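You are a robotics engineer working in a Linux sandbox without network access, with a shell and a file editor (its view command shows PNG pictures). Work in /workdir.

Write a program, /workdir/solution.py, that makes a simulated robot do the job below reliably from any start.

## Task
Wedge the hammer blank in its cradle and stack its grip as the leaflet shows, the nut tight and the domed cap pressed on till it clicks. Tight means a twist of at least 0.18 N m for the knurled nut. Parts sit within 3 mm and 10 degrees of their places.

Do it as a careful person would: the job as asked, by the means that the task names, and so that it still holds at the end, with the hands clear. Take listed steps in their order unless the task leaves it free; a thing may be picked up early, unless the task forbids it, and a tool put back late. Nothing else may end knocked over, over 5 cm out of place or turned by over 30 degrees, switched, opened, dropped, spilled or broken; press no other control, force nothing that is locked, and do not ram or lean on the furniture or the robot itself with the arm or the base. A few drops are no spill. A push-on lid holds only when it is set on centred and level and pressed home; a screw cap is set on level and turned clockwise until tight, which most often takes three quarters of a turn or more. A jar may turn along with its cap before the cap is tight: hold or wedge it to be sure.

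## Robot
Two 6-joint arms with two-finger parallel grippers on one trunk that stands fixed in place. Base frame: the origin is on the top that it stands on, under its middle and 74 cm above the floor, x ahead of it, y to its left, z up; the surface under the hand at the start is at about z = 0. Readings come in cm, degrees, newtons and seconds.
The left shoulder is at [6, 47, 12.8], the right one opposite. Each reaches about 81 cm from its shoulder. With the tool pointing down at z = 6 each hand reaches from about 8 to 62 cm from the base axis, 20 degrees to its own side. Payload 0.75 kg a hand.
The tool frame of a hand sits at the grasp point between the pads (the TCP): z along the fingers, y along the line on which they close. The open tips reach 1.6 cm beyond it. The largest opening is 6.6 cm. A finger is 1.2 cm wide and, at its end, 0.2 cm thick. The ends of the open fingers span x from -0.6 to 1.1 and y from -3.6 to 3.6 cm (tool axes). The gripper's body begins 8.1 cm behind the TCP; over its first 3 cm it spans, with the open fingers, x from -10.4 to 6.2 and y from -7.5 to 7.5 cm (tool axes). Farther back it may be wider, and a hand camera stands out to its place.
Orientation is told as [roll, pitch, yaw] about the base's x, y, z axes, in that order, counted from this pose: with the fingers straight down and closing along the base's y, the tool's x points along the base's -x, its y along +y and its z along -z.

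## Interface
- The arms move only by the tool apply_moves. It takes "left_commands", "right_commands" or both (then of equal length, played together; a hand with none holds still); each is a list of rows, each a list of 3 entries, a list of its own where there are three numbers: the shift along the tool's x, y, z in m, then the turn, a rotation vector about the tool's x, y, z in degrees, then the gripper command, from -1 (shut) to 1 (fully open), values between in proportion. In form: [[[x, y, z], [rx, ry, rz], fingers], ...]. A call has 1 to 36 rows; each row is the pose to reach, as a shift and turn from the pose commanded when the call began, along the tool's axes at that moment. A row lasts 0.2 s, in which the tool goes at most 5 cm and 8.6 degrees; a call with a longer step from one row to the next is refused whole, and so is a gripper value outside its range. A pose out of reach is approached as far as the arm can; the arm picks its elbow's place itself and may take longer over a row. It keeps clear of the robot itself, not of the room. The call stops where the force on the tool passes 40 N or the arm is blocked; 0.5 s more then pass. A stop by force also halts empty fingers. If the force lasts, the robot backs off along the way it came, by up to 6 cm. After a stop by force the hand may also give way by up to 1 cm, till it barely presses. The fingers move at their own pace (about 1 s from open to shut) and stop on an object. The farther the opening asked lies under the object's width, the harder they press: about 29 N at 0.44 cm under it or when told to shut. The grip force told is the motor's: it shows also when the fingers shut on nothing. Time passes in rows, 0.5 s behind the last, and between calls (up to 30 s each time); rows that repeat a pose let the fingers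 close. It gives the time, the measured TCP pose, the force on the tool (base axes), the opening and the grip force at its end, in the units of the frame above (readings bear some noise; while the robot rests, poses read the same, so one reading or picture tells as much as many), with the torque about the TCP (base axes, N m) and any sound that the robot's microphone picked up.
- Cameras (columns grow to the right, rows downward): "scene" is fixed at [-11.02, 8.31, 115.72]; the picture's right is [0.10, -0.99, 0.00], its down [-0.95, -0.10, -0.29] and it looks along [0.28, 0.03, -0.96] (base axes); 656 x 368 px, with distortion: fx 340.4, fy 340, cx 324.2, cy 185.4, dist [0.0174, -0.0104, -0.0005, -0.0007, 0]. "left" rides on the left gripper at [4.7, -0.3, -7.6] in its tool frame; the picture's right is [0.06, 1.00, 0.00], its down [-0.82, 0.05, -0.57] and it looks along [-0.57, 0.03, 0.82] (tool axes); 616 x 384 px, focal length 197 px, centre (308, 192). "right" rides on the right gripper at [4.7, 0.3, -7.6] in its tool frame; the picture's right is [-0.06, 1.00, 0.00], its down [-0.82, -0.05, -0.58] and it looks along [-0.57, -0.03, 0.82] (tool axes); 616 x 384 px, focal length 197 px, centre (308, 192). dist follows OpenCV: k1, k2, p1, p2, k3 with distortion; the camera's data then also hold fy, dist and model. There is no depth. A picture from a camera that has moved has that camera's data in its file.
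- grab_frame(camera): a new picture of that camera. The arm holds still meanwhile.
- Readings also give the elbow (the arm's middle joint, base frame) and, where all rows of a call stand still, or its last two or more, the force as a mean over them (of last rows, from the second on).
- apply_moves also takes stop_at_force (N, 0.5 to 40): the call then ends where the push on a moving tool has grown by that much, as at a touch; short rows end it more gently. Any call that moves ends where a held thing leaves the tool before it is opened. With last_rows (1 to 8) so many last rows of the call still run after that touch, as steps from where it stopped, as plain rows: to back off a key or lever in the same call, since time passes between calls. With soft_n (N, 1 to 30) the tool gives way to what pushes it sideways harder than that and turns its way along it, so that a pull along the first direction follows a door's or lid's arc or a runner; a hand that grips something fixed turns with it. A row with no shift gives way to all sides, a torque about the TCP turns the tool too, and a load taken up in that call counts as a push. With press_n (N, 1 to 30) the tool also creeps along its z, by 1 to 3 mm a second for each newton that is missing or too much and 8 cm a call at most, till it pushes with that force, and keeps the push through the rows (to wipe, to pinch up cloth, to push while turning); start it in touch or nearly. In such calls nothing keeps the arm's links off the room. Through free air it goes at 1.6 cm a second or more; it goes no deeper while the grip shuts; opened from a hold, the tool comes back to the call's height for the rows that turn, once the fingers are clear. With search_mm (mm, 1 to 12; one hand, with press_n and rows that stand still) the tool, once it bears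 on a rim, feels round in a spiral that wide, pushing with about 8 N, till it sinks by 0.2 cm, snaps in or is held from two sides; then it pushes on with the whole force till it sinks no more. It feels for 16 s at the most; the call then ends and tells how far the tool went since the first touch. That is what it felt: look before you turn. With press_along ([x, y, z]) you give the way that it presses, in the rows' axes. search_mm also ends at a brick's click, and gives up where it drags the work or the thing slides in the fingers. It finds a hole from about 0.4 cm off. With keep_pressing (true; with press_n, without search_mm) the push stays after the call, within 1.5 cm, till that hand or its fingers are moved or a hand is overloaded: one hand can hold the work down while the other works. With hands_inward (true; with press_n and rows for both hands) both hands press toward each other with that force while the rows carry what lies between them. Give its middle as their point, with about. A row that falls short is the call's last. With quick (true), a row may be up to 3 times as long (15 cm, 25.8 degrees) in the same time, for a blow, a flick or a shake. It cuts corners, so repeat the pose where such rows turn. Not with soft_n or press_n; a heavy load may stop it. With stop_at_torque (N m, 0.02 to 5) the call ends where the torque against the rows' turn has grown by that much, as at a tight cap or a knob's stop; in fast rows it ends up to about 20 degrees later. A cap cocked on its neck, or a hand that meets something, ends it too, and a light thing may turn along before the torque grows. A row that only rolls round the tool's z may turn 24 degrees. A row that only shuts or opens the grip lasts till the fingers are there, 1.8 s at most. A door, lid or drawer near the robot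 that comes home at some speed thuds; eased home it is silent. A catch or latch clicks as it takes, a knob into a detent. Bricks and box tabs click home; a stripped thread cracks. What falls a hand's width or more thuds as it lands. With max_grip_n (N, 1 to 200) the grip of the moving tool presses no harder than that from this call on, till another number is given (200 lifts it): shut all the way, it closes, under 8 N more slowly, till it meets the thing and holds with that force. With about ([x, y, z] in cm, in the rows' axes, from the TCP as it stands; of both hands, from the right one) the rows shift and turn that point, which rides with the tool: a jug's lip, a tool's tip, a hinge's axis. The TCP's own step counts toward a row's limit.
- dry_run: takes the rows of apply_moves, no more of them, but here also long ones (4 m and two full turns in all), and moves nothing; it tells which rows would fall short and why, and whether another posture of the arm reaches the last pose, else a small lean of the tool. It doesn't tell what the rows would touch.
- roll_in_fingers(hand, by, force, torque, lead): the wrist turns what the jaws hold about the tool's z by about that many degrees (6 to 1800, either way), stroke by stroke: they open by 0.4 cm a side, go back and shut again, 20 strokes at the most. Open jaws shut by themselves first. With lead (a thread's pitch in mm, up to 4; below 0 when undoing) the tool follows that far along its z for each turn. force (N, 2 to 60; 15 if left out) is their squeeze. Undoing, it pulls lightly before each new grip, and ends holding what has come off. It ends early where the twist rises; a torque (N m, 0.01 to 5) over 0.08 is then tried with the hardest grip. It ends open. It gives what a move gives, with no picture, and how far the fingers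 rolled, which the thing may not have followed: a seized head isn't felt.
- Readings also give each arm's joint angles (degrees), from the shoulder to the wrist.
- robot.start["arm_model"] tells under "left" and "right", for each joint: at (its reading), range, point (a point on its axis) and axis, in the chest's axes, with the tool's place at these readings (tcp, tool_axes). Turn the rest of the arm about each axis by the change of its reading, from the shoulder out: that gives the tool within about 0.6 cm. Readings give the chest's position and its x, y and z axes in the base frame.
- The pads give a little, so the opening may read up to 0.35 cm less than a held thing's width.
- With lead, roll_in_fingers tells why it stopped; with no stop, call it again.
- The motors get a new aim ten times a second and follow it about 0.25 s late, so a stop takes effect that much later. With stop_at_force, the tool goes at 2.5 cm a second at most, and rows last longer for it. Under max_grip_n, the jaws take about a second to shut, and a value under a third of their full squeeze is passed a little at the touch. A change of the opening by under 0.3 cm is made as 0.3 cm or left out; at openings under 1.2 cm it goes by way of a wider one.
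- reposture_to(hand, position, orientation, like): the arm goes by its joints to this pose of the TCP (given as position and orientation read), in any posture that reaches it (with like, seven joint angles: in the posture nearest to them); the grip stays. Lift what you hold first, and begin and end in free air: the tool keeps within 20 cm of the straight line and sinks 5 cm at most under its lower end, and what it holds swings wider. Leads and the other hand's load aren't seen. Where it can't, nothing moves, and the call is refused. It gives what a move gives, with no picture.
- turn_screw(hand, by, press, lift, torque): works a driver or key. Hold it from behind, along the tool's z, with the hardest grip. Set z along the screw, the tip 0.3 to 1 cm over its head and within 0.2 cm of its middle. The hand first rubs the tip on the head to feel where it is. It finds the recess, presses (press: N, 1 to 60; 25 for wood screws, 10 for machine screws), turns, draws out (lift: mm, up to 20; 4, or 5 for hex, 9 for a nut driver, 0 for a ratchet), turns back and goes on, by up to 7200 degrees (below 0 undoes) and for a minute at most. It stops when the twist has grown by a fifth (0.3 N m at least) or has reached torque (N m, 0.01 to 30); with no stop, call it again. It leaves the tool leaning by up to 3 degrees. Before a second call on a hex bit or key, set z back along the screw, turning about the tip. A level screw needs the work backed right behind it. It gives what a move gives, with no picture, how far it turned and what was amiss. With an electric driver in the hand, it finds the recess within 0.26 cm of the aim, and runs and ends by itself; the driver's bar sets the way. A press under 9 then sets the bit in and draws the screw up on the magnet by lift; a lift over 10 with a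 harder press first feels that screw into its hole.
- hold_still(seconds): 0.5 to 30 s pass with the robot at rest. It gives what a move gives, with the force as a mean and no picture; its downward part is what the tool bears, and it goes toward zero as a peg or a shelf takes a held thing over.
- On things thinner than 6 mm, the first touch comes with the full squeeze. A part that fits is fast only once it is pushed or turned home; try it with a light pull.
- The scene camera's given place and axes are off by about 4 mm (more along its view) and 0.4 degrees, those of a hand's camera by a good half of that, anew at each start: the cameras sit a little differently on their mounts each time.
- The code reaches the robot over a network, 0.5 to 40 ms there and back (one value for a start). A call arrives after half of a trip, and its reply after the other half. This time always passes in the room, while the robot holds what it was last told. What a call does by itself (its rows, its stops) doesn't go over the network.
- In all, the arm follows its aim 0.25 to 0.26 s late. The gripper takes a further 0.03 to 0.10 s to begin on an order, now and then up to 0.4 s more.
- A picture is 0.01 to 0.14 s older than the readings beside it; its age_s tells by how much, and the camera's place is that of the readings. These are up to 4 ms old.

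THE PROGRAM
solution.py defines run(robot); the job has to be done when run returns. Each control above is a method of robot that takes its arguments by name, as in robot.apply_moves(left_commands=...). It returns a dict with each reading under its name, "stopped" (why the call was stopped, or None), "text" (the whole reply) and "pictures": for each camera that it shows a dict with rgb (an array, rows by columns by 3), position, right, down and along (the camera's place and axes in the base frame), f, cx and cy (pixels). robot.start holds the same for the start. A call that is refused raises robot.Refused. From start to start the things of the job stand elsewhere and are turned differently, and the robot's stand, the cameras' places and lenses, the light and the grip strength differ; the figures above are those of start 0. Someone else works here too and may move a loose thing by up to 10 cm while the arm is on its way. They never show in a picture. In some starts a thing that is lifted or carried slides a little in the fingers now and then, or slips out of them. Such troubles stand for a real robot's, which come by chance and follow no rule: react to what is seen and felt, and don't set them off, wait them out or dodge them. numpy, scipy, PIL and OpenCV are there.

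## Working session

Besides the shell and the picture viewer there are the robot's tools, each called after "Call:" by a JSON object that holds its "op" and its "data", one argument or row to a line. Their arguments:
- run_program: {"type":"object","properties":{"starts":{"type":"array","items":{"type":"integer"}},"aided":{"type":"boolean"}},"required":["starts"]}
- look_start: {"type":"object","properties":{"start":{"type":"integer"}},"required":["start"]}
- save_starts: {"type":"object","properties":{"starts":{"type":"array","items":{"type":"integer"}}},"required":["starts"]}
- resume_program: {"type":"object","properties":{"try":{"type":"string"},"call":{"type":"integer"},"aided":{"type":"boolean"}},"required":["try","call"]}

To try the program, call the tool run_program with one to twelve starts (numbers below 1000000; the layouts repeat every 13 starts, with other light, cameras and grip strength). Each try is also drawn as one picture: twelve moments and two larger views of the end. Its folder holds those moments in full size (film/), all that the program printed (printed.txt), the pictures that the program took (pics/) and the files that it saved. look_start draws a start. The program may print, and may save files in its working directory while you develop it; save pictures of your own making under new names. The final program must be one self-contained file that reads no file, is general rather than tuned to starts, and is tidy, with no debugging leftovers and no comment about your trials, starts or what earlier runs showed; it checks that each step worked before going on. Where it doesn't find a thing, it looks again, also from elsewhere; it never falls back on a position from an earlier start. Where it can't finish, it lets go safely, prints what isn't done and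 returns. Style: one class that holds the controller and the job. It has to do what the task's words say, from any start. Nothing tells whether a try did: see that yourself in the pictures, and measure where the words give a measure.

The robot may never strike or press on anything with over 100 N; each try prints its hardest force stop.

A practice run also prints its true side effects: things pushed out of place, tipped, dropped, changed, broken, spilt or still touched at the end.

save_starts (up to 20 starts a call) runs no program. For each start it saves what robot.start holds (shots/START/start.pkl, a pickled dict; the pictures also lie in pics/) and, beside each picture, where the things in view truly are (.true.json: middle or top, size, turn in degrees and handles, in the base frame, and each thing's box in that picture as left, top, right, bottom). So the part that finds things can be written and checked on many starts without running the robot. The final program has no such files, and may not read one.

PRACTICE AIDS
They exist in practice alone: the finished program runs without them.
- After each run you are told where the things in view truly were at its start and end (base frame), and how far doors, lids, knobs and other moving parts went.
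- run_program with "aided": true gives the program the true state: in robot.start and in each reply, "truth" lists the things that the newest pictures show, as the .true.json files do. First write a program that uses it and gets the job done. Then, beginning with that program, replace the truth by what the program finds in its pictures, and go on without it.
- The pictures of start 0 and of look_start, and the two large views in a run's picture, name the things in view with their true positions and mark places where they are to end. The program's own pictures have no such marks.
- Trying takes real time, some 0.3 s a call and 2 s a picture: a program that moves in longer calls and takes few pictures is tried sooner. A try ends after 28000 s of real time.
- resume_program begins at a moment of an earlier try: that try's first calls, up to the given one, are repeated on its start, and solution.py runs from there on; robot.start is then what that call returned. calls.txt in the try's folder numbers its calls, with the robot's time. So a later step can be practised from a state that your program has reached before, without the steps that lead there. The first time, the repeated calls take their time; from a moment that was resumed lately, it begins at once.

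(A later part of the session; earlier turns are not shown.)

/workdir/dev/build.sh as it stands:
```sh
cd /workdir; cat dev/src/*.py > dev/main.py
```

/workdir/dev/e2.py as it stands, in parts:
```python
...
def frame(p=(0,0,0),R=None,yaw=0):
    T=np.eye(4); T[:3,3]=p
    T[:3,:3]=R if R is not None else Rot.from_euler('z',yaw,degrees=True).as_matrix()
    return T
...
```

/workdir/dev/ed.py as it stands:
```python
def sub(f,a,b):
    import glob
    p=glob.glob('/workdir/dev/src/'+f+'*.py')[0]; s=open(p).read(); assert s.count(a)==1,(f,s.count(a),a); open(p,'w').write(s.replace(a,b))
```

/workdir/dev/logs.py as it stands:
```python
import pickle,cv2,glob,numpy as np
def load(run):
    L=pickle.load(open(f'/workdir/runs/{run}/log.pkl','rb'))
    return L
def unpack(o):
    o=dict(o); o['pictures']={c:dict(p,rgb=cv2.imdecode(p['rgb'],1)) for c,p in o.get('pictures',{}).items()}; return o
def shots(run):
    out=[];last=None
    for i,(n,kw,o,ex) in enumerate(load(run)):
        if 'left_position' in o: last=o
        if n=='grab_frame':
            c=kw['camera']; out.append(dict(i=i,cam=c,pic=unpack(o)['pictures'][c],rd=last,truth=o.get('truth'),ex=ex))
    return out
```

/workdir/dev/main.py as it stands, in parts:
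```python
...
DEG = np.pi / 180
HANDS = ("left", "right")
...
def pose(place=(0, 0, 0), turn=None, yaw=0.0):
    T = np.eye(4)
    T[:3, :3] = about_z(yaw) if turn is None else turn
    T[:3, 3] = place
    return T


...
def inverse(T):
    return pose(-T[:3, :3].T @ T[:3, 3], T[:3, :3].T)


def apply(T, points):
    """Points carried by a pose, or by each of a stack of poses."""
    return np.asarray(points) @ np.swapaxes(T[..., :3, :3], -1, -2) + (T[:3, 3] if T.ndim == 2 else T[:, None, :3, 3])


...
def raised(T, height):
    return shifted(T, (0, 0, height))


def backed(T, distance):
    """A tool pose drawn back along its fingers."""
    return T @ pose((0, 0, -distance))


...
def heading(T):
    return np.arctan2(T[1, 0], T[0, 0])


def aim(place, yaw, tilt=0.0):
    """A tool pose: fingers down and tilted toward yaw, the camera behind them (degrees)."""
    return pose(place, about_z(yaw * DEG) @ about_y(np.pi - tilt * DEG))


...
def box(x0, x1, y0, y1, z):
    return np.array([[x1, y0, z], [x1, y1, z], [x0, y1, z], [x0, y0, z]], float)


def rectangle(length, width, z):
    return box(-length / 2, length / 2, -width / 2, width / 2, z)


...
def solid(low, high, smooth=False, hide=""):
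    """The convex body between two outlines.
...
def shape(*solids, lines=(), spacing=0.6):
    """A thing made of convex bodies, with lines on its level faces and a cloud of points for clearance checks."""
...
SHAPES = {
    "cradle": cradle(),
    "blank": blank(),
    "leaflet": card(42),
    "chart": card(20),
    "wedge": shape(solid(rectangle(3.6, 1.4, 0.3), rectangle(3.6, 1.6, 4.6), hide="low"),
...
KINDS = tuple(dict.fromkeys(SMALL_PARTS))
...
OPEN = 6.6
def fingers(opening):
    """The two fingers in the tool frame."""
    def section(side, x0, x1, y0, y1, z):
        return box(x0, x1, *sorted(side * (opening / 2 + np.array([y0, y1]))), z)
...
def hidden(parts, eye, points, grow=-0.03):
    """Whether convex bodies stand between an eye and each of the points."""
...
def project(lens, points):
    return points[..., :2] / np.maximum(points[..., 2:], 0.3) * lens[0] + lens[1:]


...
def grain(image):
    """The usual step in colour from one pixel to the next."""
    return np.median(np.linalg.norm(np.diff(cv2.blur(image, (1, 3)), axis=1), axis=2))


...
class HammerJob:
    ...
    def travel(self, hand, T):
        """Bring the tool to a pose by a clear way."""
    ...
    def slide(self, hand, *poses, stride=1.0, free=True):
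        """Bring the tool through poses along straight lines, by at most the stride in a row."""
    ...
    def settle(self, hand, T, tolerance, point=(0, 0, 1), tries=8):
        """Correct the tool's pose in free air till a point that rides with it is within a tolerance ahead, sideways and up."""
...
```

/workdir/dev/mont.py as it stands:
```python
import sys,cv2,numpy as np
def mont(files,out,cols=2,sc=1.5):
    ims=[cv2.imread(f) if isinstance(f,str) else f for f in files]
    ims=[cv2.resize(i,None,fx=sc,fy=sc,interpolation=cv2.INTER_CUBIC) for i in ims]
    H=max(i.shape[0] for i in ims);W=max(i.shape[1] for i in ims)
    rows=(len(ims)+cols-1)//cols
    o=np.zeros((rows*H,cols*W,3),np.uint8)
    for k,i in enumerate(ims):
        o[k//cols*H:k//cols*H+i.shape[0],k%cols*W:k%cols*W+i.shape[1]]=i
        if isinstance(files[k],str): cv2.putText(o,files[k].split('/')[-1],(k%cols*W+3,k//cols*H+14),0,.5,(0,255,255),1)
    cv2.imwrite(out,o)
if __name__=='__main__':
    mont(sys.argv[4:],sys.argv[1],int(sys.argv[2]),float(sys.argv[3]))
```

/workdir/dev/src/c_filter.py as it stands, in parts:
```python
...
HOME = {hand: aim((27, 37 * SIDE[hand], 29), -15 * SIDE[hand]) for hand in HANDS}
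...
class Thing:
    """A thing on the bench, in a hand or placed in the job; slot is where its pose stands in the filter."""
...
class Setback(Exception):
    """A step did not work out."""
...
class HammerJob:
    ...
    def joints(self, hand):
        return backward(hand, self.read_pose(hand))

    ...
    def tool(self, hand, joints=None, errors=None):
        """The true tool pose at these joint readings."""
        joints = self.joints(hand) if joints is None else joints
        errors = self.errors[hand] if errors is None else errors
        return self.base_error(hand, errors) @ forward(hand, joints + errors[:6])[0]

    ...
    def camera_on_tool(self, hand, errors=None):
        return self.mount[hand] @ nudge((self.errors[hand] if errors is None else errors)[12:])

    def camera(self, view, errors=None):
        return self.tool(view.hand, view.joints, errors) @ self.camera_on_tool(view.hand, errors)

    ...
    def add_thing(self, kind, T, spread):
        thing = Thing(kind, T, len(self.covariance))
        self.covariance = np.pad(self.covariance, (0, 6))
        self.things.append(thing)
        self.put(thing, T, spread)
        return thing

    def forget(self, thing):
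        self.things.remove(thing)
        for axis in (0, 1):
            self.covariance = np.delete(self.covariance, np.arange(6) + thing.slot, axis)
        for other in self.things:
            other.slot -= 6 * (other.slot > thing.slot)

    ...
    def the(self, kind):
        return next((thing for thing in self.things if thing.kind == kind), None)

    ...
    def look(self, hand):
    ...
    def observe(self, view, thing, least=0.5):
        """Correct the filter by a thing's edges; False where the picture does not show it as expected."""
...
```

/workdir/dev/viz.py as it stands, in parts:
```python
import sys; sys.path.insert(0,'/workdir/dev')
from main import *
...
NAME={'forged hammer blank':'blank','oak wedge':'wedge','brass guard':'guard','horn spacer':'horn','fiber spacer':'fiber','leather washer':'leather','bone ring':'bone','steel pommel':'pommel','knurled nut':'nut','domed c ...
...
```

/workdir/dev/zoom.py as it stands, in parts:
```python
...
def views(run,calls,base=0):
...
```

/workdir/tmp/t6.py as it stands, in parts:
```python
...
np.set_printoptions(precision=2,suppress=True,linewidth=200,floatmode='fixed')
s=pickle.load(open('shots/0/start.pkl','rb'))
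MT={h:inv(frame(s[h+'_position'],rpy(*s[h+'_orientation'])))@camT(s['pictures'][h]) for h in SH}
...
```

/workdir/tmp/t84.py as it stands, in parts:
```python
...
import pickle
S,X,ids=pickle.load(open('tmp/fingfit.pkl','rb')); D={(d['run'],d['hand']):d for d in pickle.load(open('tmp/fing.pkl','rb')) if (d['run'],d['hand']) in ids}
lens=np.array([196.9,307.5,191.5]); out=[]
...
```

View /workdir/tmp/a.png

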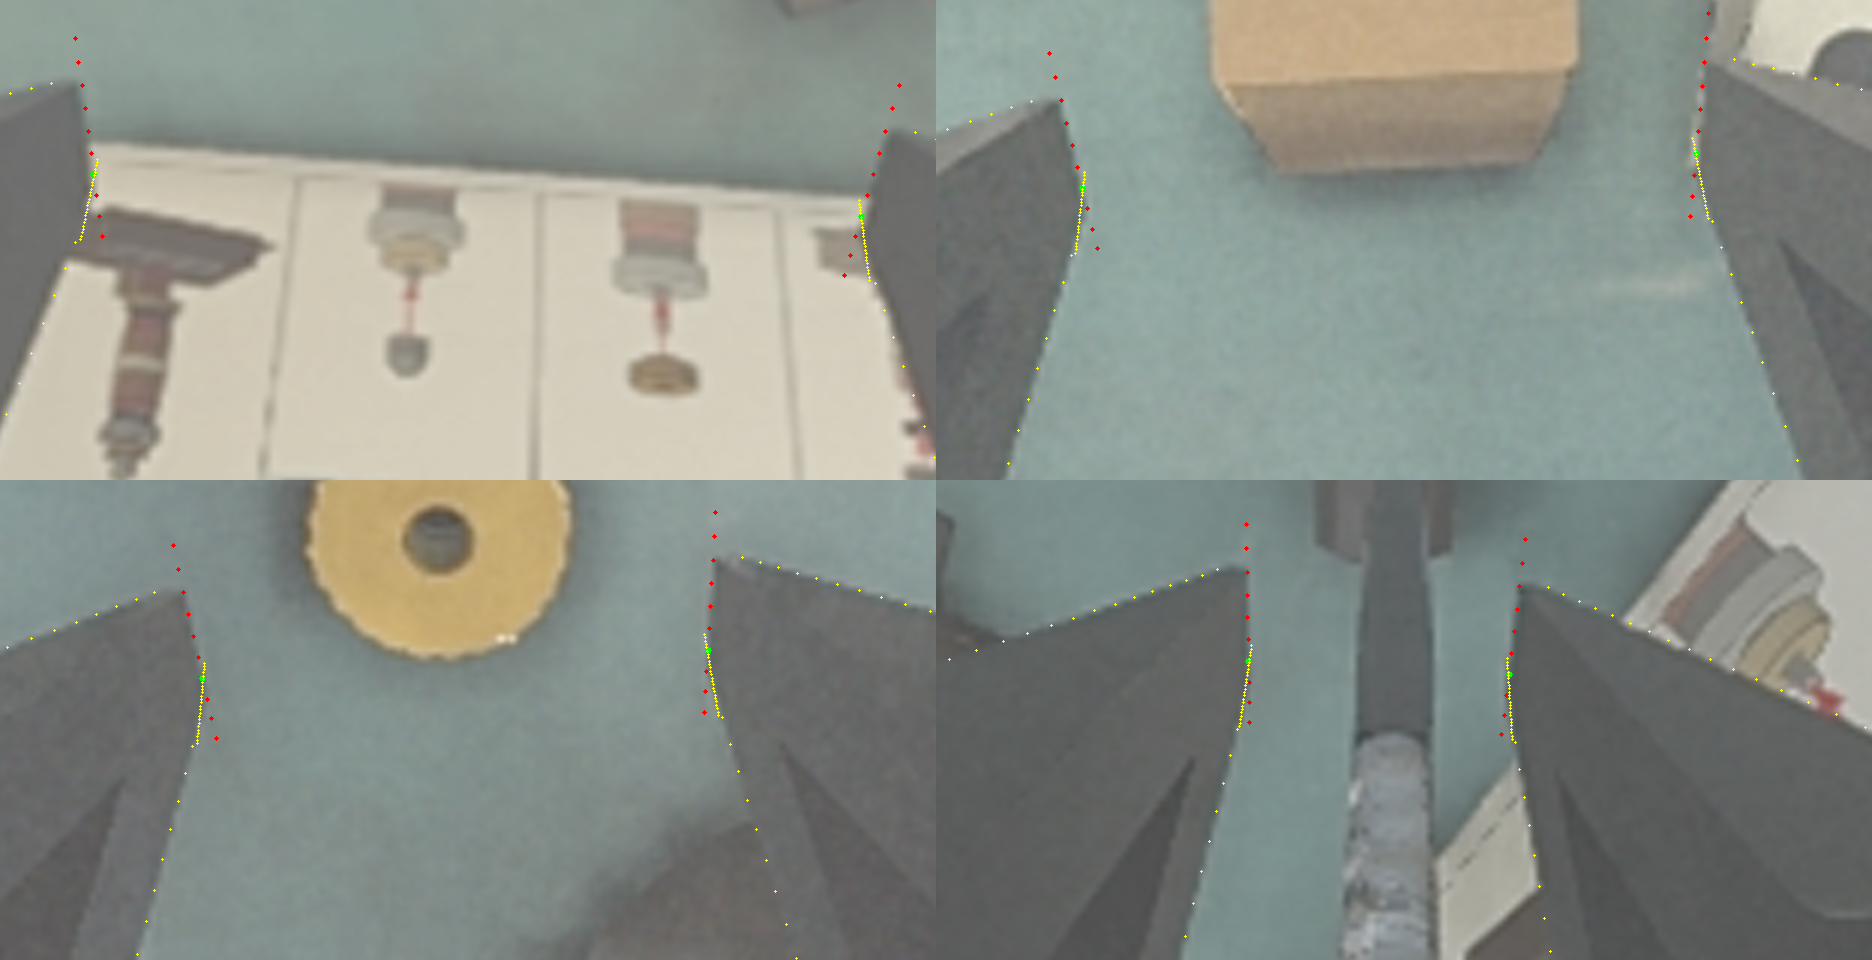

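```bash
cd /workdir; cp -r dev/src tmp/src_039; cat dev/ed.py; cat tmp/t12.py; cat dev/surv.py tmp/t34.py
cat > tmp/ed1.py <<'E'
import sys; sys.path.insert(0,'/workdir/dev'); from ed import sub
sub('a_','''solid(section(side, -0.6, 0.6, 0, 0.25, 1.6), section(side, -2.2, 2.3, 0.2, 2.4, -5.6)),''','''solid(section(side, -0.15, 0.85, 0, 0.23, 1.6), section(side, -2.7, 2.3, 0.4, 2.9, -5.6)),''')
sub('a_','''solid(section(side, 1.0, 2.5, 0.35, 2.2, -4.2), section(side, -2.2, 3.1, 0.35, 2.5, -5.1)),
                  solid(section(side, -2.2, 3.1, 0.35, 2.5, -5.1), section(side, -2.2, 3.1, 0.35, 2.5, -8.1))]''','''solid(section(side, 1.0, 2.5, 0.4, 2.3, -4.2), section(side, -2.2, 3.1, 0.4, 2.7, -5.1)),
                  solid(section(side, -2.5, 3.1, 0.4, 2.7, -5.1), section(side, -2.5, 3.1, 0.4, 2.7, -8.1))]''')
sub('a_','''OPEN = 6.6

''','''OPEN = 6.6
PAD = np.array([0.3, 0, 1.1])           # the middle of the pads' last centimetre, in the tool frame

''')
sub('a_','''def block(x0, x1, half, z0, z1):''','''def open_jaws():
    """The straight edges that a hand's camera sees of its open fingers, in the tool frame."""
    ends = np.array([[(-0.33, 0.04, 1.03), (-2.62, 0.68, -5.25)], [(0.83, 0.23, 1.56), (1.85, 2.43, -3.53)],
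                     [(-0.06, 0.75, -5.59), (-1.57, 0.73, -5.6)], [(0, 0, 1.6), (0.75, 0, 1.6)]]) + (0, OPEN / 2, 0)
    edges = np.c_[np.r_[ends, ends * (1, -1, 1)].reshape(8, 6), np.tile([0, 0, -1, 0, 0, -1, 0], (8, 1))]
    return SimpleNamespace(solids=(), edges=edges, middle=np.zeros(3), size=np.full(3, 12.0), radius=0)


def block(x0, x1, half, z0, z1):''')
sub('a_','''FINGER = shape(*fingers(0)[3:], spacing=0.7)
''','''FINGER = shape(*fingers(0)[3:], spacing=0.7)
SHAPES["jaws"] = open_jaws()
''')
sub('a_','''        ways.append(SimpleNamespace(pose=backed(aim((x, 0, z), yaw, tilt), 1.1), width=width,
''','''        ways.append(SimpleNamespace(pose=aim((x, 0, z), yaw, tilt) @ pose(-PAD * (kind != "nut", 1, 1)), width=width,
''')
sub('a_','0.6 * abs(np.sin(tilt * DEG))','0.5 * abs(np.sin(tilt * DEG))')
sub('a_','tip = apply(T, rectangle(1.2, 0.4, 1.6))','tip = apply(T, box(-0.15, 0.85, -0.2, 0.2, 1.6))')
sub('g_','pinched = apply(inside @ grasp.pose, (0, 0, 1.1))','pinched = apply(inside @ grasp.pose, PAD)')
sub('h_','''            return aim(raised(cap.pose, SHAPES["cap"].size[2] + 1.6 + height)[:3, 3], heading(self.tool(hand)) / DEG + 180)''','''            top = raised(cap.pose, SHAPES["cap"].size[2] + 0.5 + height)
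            return aim(top[:3, 3], heading(self.tool(hand)) / DEG + 180) @ pose(-PAD)''')
sub('c_','np.full(3, 0.15), np.full(3, 0.25 * DEG)]','0.15, 0.15, 0.28, np.full(3, 0.22 * DEG)]')
sub('d_','''    def find_cradle(self, view):''','''    def find_fingers(self, views):
        """Find how a camera sits on its hand by the open fingers, which alone stay sharp in the mean of its views."""
        view = SimpleNamespace(**dict(vars(views[0]), image=np.mean([view.image for view in views], axis=0), fingers=[]))
        jaws = self.add_thing("jaws", np.eye(4), np.zeros(6))
        jaws.holder = view.hand
        any(self.observe(view, jaws, least) for least in (0.85, 0.85, 0.8, 0.75, 0.7, 0.65, 0.6))
        self.forget(jaws)

    def find_cradle(self, view):''')
sub('d_','''                self.travel(hand, HOME[hand])
            if len(self.calibrated) == 2''','''                self.find_fingers(views[-len(viewpoints):])
                self.travel(hand, HOME[hand])
            if len(self.calibrated) == 2''')
E
python tmp/ed1.py; sh dev/build.sh
cat > tmp/t85.py <<'E'
import sys;sys.path.insert(0,'/workdir/dev')
from viz import *
import pickle
S,X,ids=pickle.load(open('tmp/fingfit.pkl','rb'))
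class J(HammerJob):
    def note_fit(s,v,t,f): s.last.append(round(f.match,2))
for d in pickle.load(open('tmp/fing.pkl','rb')):
    Vs=[v for v in d['views'] if v[0]>6.5]
    if len(Vs)<4: continue
    class R: start=pickle.load(open('shots/0/start.pkl','rb'))
    j=J(R); h=d['hand']; j.mount[h]=d['mount']; views=[]; j.last=[]
    for w,p,_ in Vs:
        image=cv2.GaussianBlur(cv2.imdecode(p,1).astype(np.float32),(0,0),.6)
        views.append(SimpleNamespace(hand=h,joints=j.joints(h),image=image,grain=grain(image),black=float(np.percentile(image[::4,::4],1)),lens=np.array([196.9,307.5,191.5]),fingers=[]))
    j.find_fingers(views); e=j.errors[h][12:]; k=(d['run'],h); o=12+18*HANDS.index(h)
    print(d['run'][4:],h[0],j.last,e[:3],(e-X[ids.index(k)])*[1,1,1,57,57,57] if k in ids else '')
print(np.sqrt(np.diag(j.covariance))[o:o+6]*[1,1,1,57,57,57])
E
python tmp/t85.py | cut -c1-120 | awk 'NR%2==0 || length($0)>90 || $0 ~ /,/'
```

```text
def sub(f,a,b):
    import glob
    p=glob.glob('/workdir/dev/src/'+f+'*.py')[0]; s=open(p).read(); assert s.count(a)==1,(f,s.count(a),a); open(p,'w').write(s.replace(a,b))
import sys;sys.path.insert(0,'dev')
from offline import *
for s in map(int,sys.argv[1:]):
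    j=stub(layout(s)); t0=time.time(); out=[]
    for h in HANDS: setpose(j,h,HOME[h])
    for k in ('blank',)+SMALL_PARTS:
        th=next((t for t in j.things if t.kind==k and not t.placed),None)
        if th is None: out.append(k+'?'); continue
        txt=k[:3]
        for _ in range(3):
            try: tr=j.plan_trip(th)
            except Setback as e: txt+=' FAIL(%d fits,%d takes)'%(len(j.ways_to_fit(th)),len(j.ways_to_take(th,same_poses(th.kind,th.pose),grasps(th.kind,True)))); th.pose=j.berths(th)[0][0]; break
            txt+=' %s%d/%.1f'%(tr.hand[0].upper(),tilt(tr.grasp),tr.strain); th.pose=tr.end; th.rested=True
            if k=='wedge' and (tr.goal=='berth'): txt+=' w%.1f '%tr.grasp.width+str((j.posture(tr.hand,tr.end@tr.grasp.pose)/DEG).round())
            if (tr.goal=='berth'): break
        if k not in('blank','wedge'): th.pose=j.seat(k)
        th.placed=True; out.append(txt)
        if k in RINGS: j.stack+=(k,); j.the('blank').model=blank(j.stack); j.forget(th)
    print(s,'%.0fs'%(time.time()-t0),' | '.join(out),flush=True)
import sys;sys.path.insert(0,'/workdir/dev')
from viz import *
import glob,os,time
RUNS=['006_start0','006_start4','006_start6','006_start9']+sorted(os.path.basename(p) for p in glob.glob('/workdir/runs/023_*'))
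def truths(run):
    T={}
    for n,kw,o,ex in load(run):
        for t in o.get('truth') or []:
            if t['name'] in NAME: T[(t['name'],tuple(np.round(t['centre'])))]=t
    return [(NAME[t['name']],truth_pose(t)) for t in T.values()]
def truth_pose(t):
    k=NAME[t['name']]; c=np.array(t['centre'],float); y=t['yaw']*DEG
    if k in CARDS: return pose((c[0],c[1],0),yaw=y+np.pi/2)@pose((-9.65,0,0))
    return pose((c[0],c[1],0),yaw=y)
def calibrated(run,cls=HammerJob):
    R=Replay(run); j=cls(R); V=[]; done=set(); S=[d for d in R.shots if d['cam']!='scene']
    home=[d for d in S if abs(d['rd'][d['cam']+'_position'][1])>33 and d['rd'][d['cam']+'_position'][0]>24]
    S=[d for d in S if not any(d is e for e in home)]
    for d in S:
        v=R.view(j,d); V.append(v)
        if v.hand not in done:
            if j.find_cradle(v): done.add(v.hand)
        else: j.observe(v,j.the('cradle'))
    for d in home: V.append(R.view(j,d)); j.observe(V[-1],j.the('cradle'))
    return j,V
import sys;sys.path.insert(0,'dev')
from surv import *
class J(HammerJob):
    def note(s,*w): s.log.append(w)
for k in map(int,sys.argv[1:]):
    run=RUNS[k]; J.log=[]; j,V=calibrated(run,J); t=time.time(); B=[j.bench_map(v) for v in V]
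    for kind in CARDS: j.find_card(kind,B)
    j.find_blank(B)
    t1=time.time(); j.find_small(SMALL_PARTS,B); TT=truths(run)
    print(run,'%.1f %.1f'%(t1-t,time.time()-t1),[(w[1][:2],float(round(w[2],2)),np.array(w[3])) for w in j.log if w[0]=='large'])
    off=np.median([min((t.pose[:2,3]-T[:2,3] for t in j.things),key=np.linalg.norm) for kind,T in TT],0)
    for kind,T in TT:
        c=[t for t in j.things if t.kind==kind]
        d=min([(np.linalg.norm(t.pose[:2,3]-T[:2,3]-off),0 if kind in ROUND else abs((heading(t.pose)-heading(T)+np.pi/2)%np.pi-np.pi/2)/DEG) for t in c],default=(99,0))
        if d[0]>.8 or d[1]>10: print('   BAD',kind,T[:2,3],np.array(d))
    good=[];junk=[]
    for w in j.log:
        if w[0]=='spot':
            m=[kind for kind,T in TT if np.linalg.norm(T[:2,3]-w[1][:2])<1.8 and kind in KINDS]
            if m:
                own=w[4][KINDS.index(m[0])]; o=np.delete(w[4],KINDS.index(m[0])); good.append('%s %.2f %.1f/%.1f%s'%(m[0][:3],w[2],own,own-o.max(),np.delete(KINDS,KINDS.index(m[0]))[o.argmax()][:2] if own-o.max()<1 else ''))
            elif w[4].max()>3: junk.append('%.0f,%.0f %.2f %.1f%s'%(w[1][0],w[1][1],w[2],w[4].max(),KINDS[w[4].argmax()][:2]))
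    print('   ',' | '.join(g for g in good if not g[-1].isdigit() or float(g.split()[1])<.1 or float(g.split()[2].split('/')[0])<6)); print('    junk',' | '.join(junk),flush=True)
start14 r [np.float64(0.97)] [0.09 0.2  0.09] 
start15 r [np.float64(0.93)] [-0.    0.12 -0.22] 
start16 r [np.float64(0.99)] [-0.14  0.01  0.11] 
start18 r [np.float64(0.95)] [-0.12  0.02 -0.22] 
start20 r [np.float64(0.96)] [-0.27  0.27 -0.07] 
start21 r [np.float64(0.98)] [-0.05  0.08  0.39] 
start23 r [np.float64(0.98)] [-0.05 -0.22 -1.09] 
start24 r [np.float64(0.96)] [-0.16 -0.01  0.06] 
start25 r [np.float64(0.95)] [-0.04 -0.07  0.1 ] 
start26 r [np.float64(0.97)] [0.14 0.24 0.14] 
start27 r [np.float64(0.97)] [ 0.21  0.21 -0.06] 
start28 r [np.float64(0.97)] [ 0.08  0.13 -0.02] 
start29 r [np.float64(0.95)] [ 0.1  -0.06 -0.1 ] 
start30 r [np.float64(0.92)] [0.23 0.02 0.02] 
start31 r [np.float64(0.98)] [0.14 0.27 0.07] 
start33 r [np.float64(0.97)] [ 0.08  0.09 -0.42] 
start34 r [np.float64(0.97)] [-0.02  0.24 -0.01] 
start35 r [np.float64(0.99)] [-0.17 -0.16 -0.17] 
start37 r [np.float64(0.96)] [0.31 0.21 0.24] 
start38 r [np.float64(0.98)] [-0.03  0.23 -0.35] 
start27 r [np.float64(0.97)] [ 0.21  0.21 -0.06] 
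start45 r [np.float64(0.99)] [ 0.09  0.05 -0.38] 
start49 r [np.float64(0.9)] [ 0.11  0.2  -0.17] [ 0.    0.    0.01  0.06 -0.04 -0.02]
start39 r [np.float64(0.98)] [-0.07  0.06  0.05] [ 0.    0.    0.    0.03 -0.    0.03]
start41 r [np.float64(0.94)] [0.05 0.12 0.37] 
start42 r [np.float64(0.98)] [ 0.08  0.1  -0.  ] [ 0.01 -0.    0.    0.   -0.03 -0.03]
start43 r [np.float64(0.94)] [-0.24 -0.07  0.17] [-0.01  0.01 -0.    0.06  0.05  0.  ]
start46 r [np.float64(0.98)] [-0.2   0.1   0.02] [-0.    0.01  0.    0.07  0.04 -0.  ]
start47 r [np.float64(0.92)] [-0.11  0.11 -0.63] [-0.01 -0.    0.01  0.03  0.02  0.04]
start48 r [np.float64(0.98)] [ 0.2   0.21 -0.47] [-0.03 -0.    0.01 -0.01  0.16 -0.04]
start50 r [np.float64(0.98)] [-0.35 -0.09  0.03] 
start51 r [np.float64(0.92)] [-0.08  0.13  0.12] [-0.01 -0.   -0.01  0.04  0.06  0.02]
start58 r [np.float64(0.98)] [-0.09  0.06  0.3 ] [-0.   -0.    0.    0.    0.01  0.01]
start62 r [np.float64(0.94)] [-0.06 -0.07  0.24] [ 0.   -0.    0.   -0.01 -0.   -0.03]
start41 r [np.float64(0.95)] [0.05 0.12 0.37] 
start47 r [np.float64(0.92)] [-0.11  0.11 -0.62] 
start65 r [np.float64(0.98)] [-0.04  0.4  -0.4 ] [-0.   -0.    0.01  0.02  0.02 -0.01]
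start66 r [np.float64(0.96)] [-0.05  0.07  0.51] [-0.01 -0.   -0.   -0.01  0.07  0.  ]
start67 r [np.float64(0.98)] [0.14 0.04 0.21] [-0.    0.   -0.    0.03  0.03 -0.03]
start68 r [np.float64(0.96)] [-0.19  0.04 -0.23] [-0.01  0.    0.    0.04  0.04  0.02]
start69 r [np.float64(0.96)] [ 0.07 -0.08 -0.17] [-0.01  0.    0.    0.04  0.07  0.  ]
start71 r [np.float64(0.98)] [ 0.15 -0.09  0.17] [-0.02  0.01 -0.    0.07  0.12  0.  ]
start73 r [np.float64(0.95)] [0.2  0.11 0.24] [-0.01  0.   -0.    0.05  0.05  0.02]
start75 r [np.float64(0.94)] [ 0.02  0.07 -0.03] [-0.01 -0.    0.    0.01  0.07  0.06]
```

```bash
cd /workdir; python - <<'E'
import sys; sys.path.insert(0,'/workdir/dev'); from ed import sub
sub('c_','0.15, 0.15, 0.28, np.full','0.16, 0.16, 0.35, np.full')
sub('g_','''            self.slide(hand, backed(thing.pose @ grasp.pose, left))
            self.settle(hand, backed(thing.pose @ grasp.pose, left), (0.15, 0.15, 0.3 if left else 0.06), tries=2)
''','''            goal = backed(thing.pose @ grasp.pose, left)
            self.slide(hand, goal)
            if self.tool(hand)[2, 3] > goal[2, 3] + 0.5 and not left:
                self.slide(hand, backed(goal, 3))
                raise Setback(f"the fingers met something beside the {thing.kind}")
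            self.settle(hand, goal, (0.15, 0.15, 0.3 if left else 0.06), tries=2)
''')
E
sh dev/build.sh; python tmp/t85.py | cut -c1-60 | sed 's/np.float64//' | awk '{print $3}' | sort | head -4 | tr '\n' ' '
python - <<'E'
import glob,re,numpy as np
Z=[]
for f in glob.glob('/workdir/runs/0[23][0-9]_*/notes.txt'):
    L=open(f).read().split('\n')
    for i,l in enumerate(L):
        if ' settle ' in l and i>0 and ' fit ' in L[i-1] and any(' width ' in x for x in L[i+1:i+4]):
            Z.append(float(re.search(r'\[(.*?)\]',l)[1].split()[2]))
Z=np.array(Z); print(len(Z),np.percentile(Z,[0,1,5,50,95,99,100]))
E
(python tmp/t12.py 0 1 2 3 4 5 6 > tmp/o1.txt & python tmp/t12.py 7 8 9 10 11 12 > tmp/o2.txt; wait); cat tmp/o1.txt tmp/o2.txt | cut -c1-420
```

```text
0.03 [(0.87)] [(0.88)] [(0.88)] 308 [-4.4    -3.3272 -0.2065 -0.02    0.08    0.1493  0.18  ]
0 9s bla L0/0.1 | wed L55/2.1 w1.6 [ -54.    5.  142. -117.   33.  144.] | gua R20/1.0 | hor L10/0.7 | fib R20/1.0 | lea L30/1.5 | lea R20/1.1 | bon L10/0.8 | lea R20/1.2 | lea L10/0.8 | fib L20/1.5 | hor R20/1.3 | pom L10/0.7 | nut L0/0.8 | cap R20/1.5
1 15s bla L0/0.1 | wed R-45/1.5 w3.6 [58. 45. 65. 37. 96. 53.] | gua R-20/2.4 | hor R10/0.7 | fib R10/1.0 | lea L10/0.7 | lea R0/1.0 | bon L10/0.9 | lea R10/1.0 | lea L20/0.8 | fib L20/1.4 | hor R-20/2.4 | pom L10/1.0 | nut R0/0.8 | cap R-12/0.3 R0/0.8
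2 14s bla L0/0.1 | wed R-40/1.0 w3.6 [60. 50. 54. 34. 97. 58.] | gua R-25/1.2 R10/0.6 | hor L20/0.9 | fib R10/0.7 | lea L10/0.7 | lea R10/0.7 | bon L-20/2.2 | lea R10/0.9 | lea L10/0.6 | fib L0/1.0 | hor R10/0.7 | pom L-20/2.2 | nut L0/0.9 | cap R0/0.9
3 20s bla L0/0.2 | wed L-30/2.8 w3.6 [-63.  48.  54. -26.  93. -61.] | gua R20/0.9 | hor L10/0.7 | fib R0/0.8 | lea L10/1.1 | lea R10/0.7 | bon L10/0.8 | lea R-35/1.3 L10/0.8 | lea L10/0.7 | fib L-35/1.6 L10/0.7 | hor R10/0.7 | pom L10/0.6 | nut R0/0.8 | cap R0/0.8
4 8s bla L0/0.1 | wed L50/1.5 w3.6 [-55.  51.  57. -40. 103. 126.] | gua R-20/2.3 | hor L10/0.7 | fib R10/0.7 | lea L10/0.8 | lea R10/0.8 | bon L-20/1.9 | lea R30/1.8 | lea L20/0.7 | fib L-20/2.1 | hor R10/0.7 | pom L10/0.9 | nut R0/1.0 | cap R0/1.0
5 10s bla L0/0.1 | wed R-40/0.7 w3.6 [58. 42. 69. 33. 93. 52.] | gua R20/1.5 | hor L10/1.6 | fib R0/0.9 | lea L10/0.7 | lea R20/0.7 | bon L10/0.7 | lea R-20/2.3 | lea L20/1.1 | fib L-20/2.5 | hor R10/1.0 | pom L10/1.7 | nut R0/0.8 | cap R0/0.8
6 11s bla L0/0.1 | wed R-40/2.6 w1.6 [ 63.   9. 125.  64.  19.  96.] | gua R-35/1.3 R10/0.6 | hor L25/0.7 L10/0.6 | fib R0/0.8 | lea L10/1.0 | lea R10/0.8 | bon L10/0.7 | lea R-20/2.1 | lea L10/0.7 | fib L-20/3.0 | hor R10/0.7 | pom L10/0.8 | nut? | cap R0/0.8
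7 9s bla L0/0.2 | wed R55/2.0 w1.6 [  59.   11.  132.  118.   29. -140.] | gua R-20/1.9 | hor L10/0.9 | fib R10/0.6 | lea L10/0.8 | lea R0/0.9 | bone? | lea R20/1.0 | lea L10/0.7 | fiber? | hor R-20/2.0 | pom L10/0.7 | nut R0/0.8 | cap R0/0.8
8 15s bla L0/0.2 | wed R-40/0.9 w3.6 [64. 46. 61. 35. 92. 60.] | gua R-25/1.4 L10/0.6 | hor L20/0.9 | fib L10/0.7 | lea L-25/0.8 L10/0.6 | lea R10/0.6 | bon L10/0.8 | lea R10/1.0 | lea L10/0.8 | fib L20/2.1 | hor R20/0.9 | pom L-10/2.7 | nut R0/0.9 | cap R0/0.9
9 12s bla L0/0.1 | wed R60/2.1 w1.6 [  68.   25.  113.  128.   25. -142.] | gua R-20/2.8 | hor L10/0.6 | fib R20/0.9 | lea L30/1.4 | lea L10/0.7 | bon L-25/1.2 L10/0.6 | lea R20/1.7 | lea L10/0.6 | fib L0/-0.0 L30/4.0 | hor R30/1.1 | pom L10/0.6 | nut L0/0.8 | cap R20/1.3
10 13s bla L0/0.3 | wed R0/0.1 R60/1.9 w1.6 [  59.   13.  134.  129.   35. -151.] | gua R-25/1.4 R10/0.6 | hor R10/0.6 | fib R10/0.9 | lea L20/1.1 | lea R10/0.6 | bon L10/0.7 | lea R20/1.2 | lea L10/0.8 | fib L10/0.9 | hor R-20/2.0 | pom L10/0.9 | nut R0/0.8 | cap R0/1.0
11 13s bla L0/0.2 | wed L55/2.1 w1.6 [ -59.   10.  134. -120.   29.  142.] | gua R10/0.9 | hor L20/0.7 | fib R10/0.7 | lea L10/0.6 | lea R10/0.7 | bon L10/0.7 | lea R10/0.9 | lea L20/1.0 | fib L-35/1.3 L10/0.7 | hor R10/1.3 | pom L10/0.8 | nut R-12/0.2 L0/0.8 | cap R10/1.2
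12 10s bla L0/0.1 | wed R-45/1.2 w3.6 [56. 48. 60. 36. 99. 53.] | gua R20/1.1 | hor R10/0.7 | fib R10/0.6 | lea L10/1.2 | lea R10/0.6 | bon L10/0.8 | lea R20/1.9 | lea L10/0.8 | fib L10/1.0 | hor R-20/2.5 | pom L-20/2.1 | nut R0/0.8 | cap R0/0.8
```

```bash
cd /workdir; cat > dev/fall.py <<'E'
import sys;sys.path.insert(0,'/workdir/dev')
from viz import *
import pickle,glob,time
def fallen(s,cls=HammerJob,run='039'):
    """job calibrated afresh on the views after the drops, its maps, and the truth"""
    run=f'{run}_start{s}'; L=load(run); a=int(glob.glob(f'/workdir/runs/{run}/cp_dropped_*')[0].split('_')[-1][:-4])
    d=pickle.load(open(glob.glob(f'/workdir/runs/{run}/cp_dropped_*')[0],'rb'))
    j=cls.__new__(cls); D=d.pop('things'); j.__dict__.update(d); j.things=[]
    for t in D:
        th=Thing(t['kind'],t['pose']); th.__dict__.update(t,model=th.model); j.things.append(th)
    V=[]; T={}
    for i,(n,kw,o,ex) in enumerate(L):
        if 'left_position' in o: j.reply=o
        if i>a and n=='grab_frame':
            for t in o.get('truth') or []: T[(t['name'],tuple(np.round(t['centre'])))]=t
            if kw['camera']=='scene': continue
            class R:
                @staticmethod
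                def grab_frame(camera): return unpack(o)
            j.robot=R; V.append(j.look(kw['camera'])); j.observe(V[-1],j.the('cradle'),.4)
    for t in [t for t in j.things if t.kind in j.todo]: j.forget(t)
    return j,V,[dict(t,kind=NAME[t['name']]) for t in T.values() if NAME.get(t['name']) in KINDS]
def odd(t): return t['kind']=='wedge' or abs(t['centre'][2]-SHAPES[t['kind']].size[2]/2)>.12
E
cat > tmp/t86.py <<'E'
import sys;sys.path.insert(0,'/workdir/dev')
from fall import *
out=[]
for s in (65,66,67,68,69,71,73,75):
    j,V,T=fallen(s)
    for t in T:
        if not(odd(t) or t['kind']=='cap'): continue
        c=np.array(t['centre']); R=[]
        for v in V:
            cam=j.camera(v); p=apply(inverse(cam),c); u=project(v.lens,p)
            if p[2]>5 and 25<u[0]<590 and 25<u[1]<360 and not hidden(v.fingers,j.camera_on_tool(v.hand)[:3,3],apply(j.camera_on_tool(v.hand),p[None]),.3)[0]: R.append((np.linalg.norm(p),v,u,p))
        R.sort(key=lambda r:r[0]); print(s,t['kind'],t['centre'],t['size'],t['yaw'],len(R),end=' | ')
        row=[]
        for d,v,u,p in (R[:2]):
            h=int(4.2*197/p[2]); im=cv2.getRectSubPix(v.image,(2*h,2*h),tuple(map(float,u)))
            im=cv2.resize((255*(im[::-1,::-1,::-1]/255.)**.7).astype(np.uint8),(150,150),interpolation=cv2.INTER_CUBIC); cv2.putText(im,f"{s} {t['kind']} {c[2]}",(2,12),0,.4,(0,255,0),1); row.append(im)
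        out+=(row+[np.zeros((150,150,3),np.uint8)]*2)[:2]
mont(out,'tmp/a.png',10,1)
E
python tmp/t86.py
```

```text
65 wedge [24.8, 12.8, 0.8] [3.6, 1.6, 4.6] 175.0 16 | 65 leather [19.0, 30.4, 1.3] [3.4, 2.7, 1.1] 17.0 11 | 65 bone [10.1, 22.3, 1.2] [3.6, 2.9, 1.2] 15.0 9 | 65 cap [21.4, -6.0, 0.8] [1.6, 1.6, 1.6] -137.0 18 | 66 wedge [19.6, -28.6, 1.8] [3.6, 1.6, 4.6] -146.0 11 | 66 leather [8.2, -13.8, 1.3] [3.4, 2.7, 1.1] -58.0 12 | 66 cap [26.3, -5.5, 0.8] [1.6, 1.6, 1.6] -90.0 18 | 67 wedge [22.6, -16.4, 0.8] [3.6, 1.6, 4.6] 129.0 13 | 67 leather [-24.1, 160.9, -72.7] [3.4, 2.7, 1.1] 104.0 4 | 67 cap [15.6, -11.4, 0.8] [1.6, 1.6, 1.6] -82.0 16 | 68 wedge [26.0, -10.6, 2.3] [3.6, 1.6, 4.6] 138.0 17 | 68 horn [9.4, -9.0, 1.6] [3.2, 2.6, 1.0] -101.0 12 | 68 cap [24.5, -15.1, 0.8] [1.6, 1.6, 1.6] -96.0 16 | 69 wedge [3.8, -19.4, 0.8] [3.6, 1.6, 4.6] -141.0 10 | 69 leather [-58.7, -44.6, -73.4] [3.4, 2.7, 1.1] 116.0 9 | 69 leather [29.4, 13.0, 1.3] [3.4, 2.7, 1.1] -28.0 16 | 69 cap [22.4, -11.5, 0.8] [1.6, 1.6, 1.6] -44.0 17 | 71 wedge [21.5, -14.4, 1.8] [3.6, 1.6, 4.6] -130.0 15 | 71 leather [16.1, 12.8, 1.2] [3.4, 2.7, 1.1] 152.0 17 | 71 leather [12.8, -17.7, 1.3] [3.4, 2.7, 1.1] 146.0 10 | 71 cap [25.5, -11.4, 0.8] [1.6, 1.6, 1.6] -101.0 17 | 73 wedge [21.0, -18.0, 0.8] [3.6, 1.6, 4.6] 0.0 14 | 73 leather [1.1, 35.2, 1.4] [3.4, 2.7, 1.1] 72.0 8 | 73 nut [12.6, -6.9, 1.4] [2.7, 2.7, 1.2] -120.0 11 | 73 cap [23.9, -21.9, 0.8] [1.6, 1.6, 1.6] -102.0 15 | 73 horn [-5.3, 10.4, 1.3] [3.2, 2.6, 1.0] -23.0 8 | 75 wedge [13.8, -20.8, 1.3] [3.6, 1.6, 4.6] -78.0 10 | 75 horn [-33.2, -14.1, -73.5] [3.2, 2.6, 1.0] -115.0 13 | 75 leather [29.3, 7.8, 1.4] [3.4, 2.7, 1.1] 89.0 15 | 75 pommel [25.3, -19.6, 1.6] [4.0, 3.2, 1.0] 42.0 16 | 75 nut [17.7, -19.6, 1.4] [2.7, 2.7, 1.2] -51.0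 15 | 75 cap [29.4, -17.3, 0.8] [1.6, 1.6, 1.6] 0.0 18 | 
```

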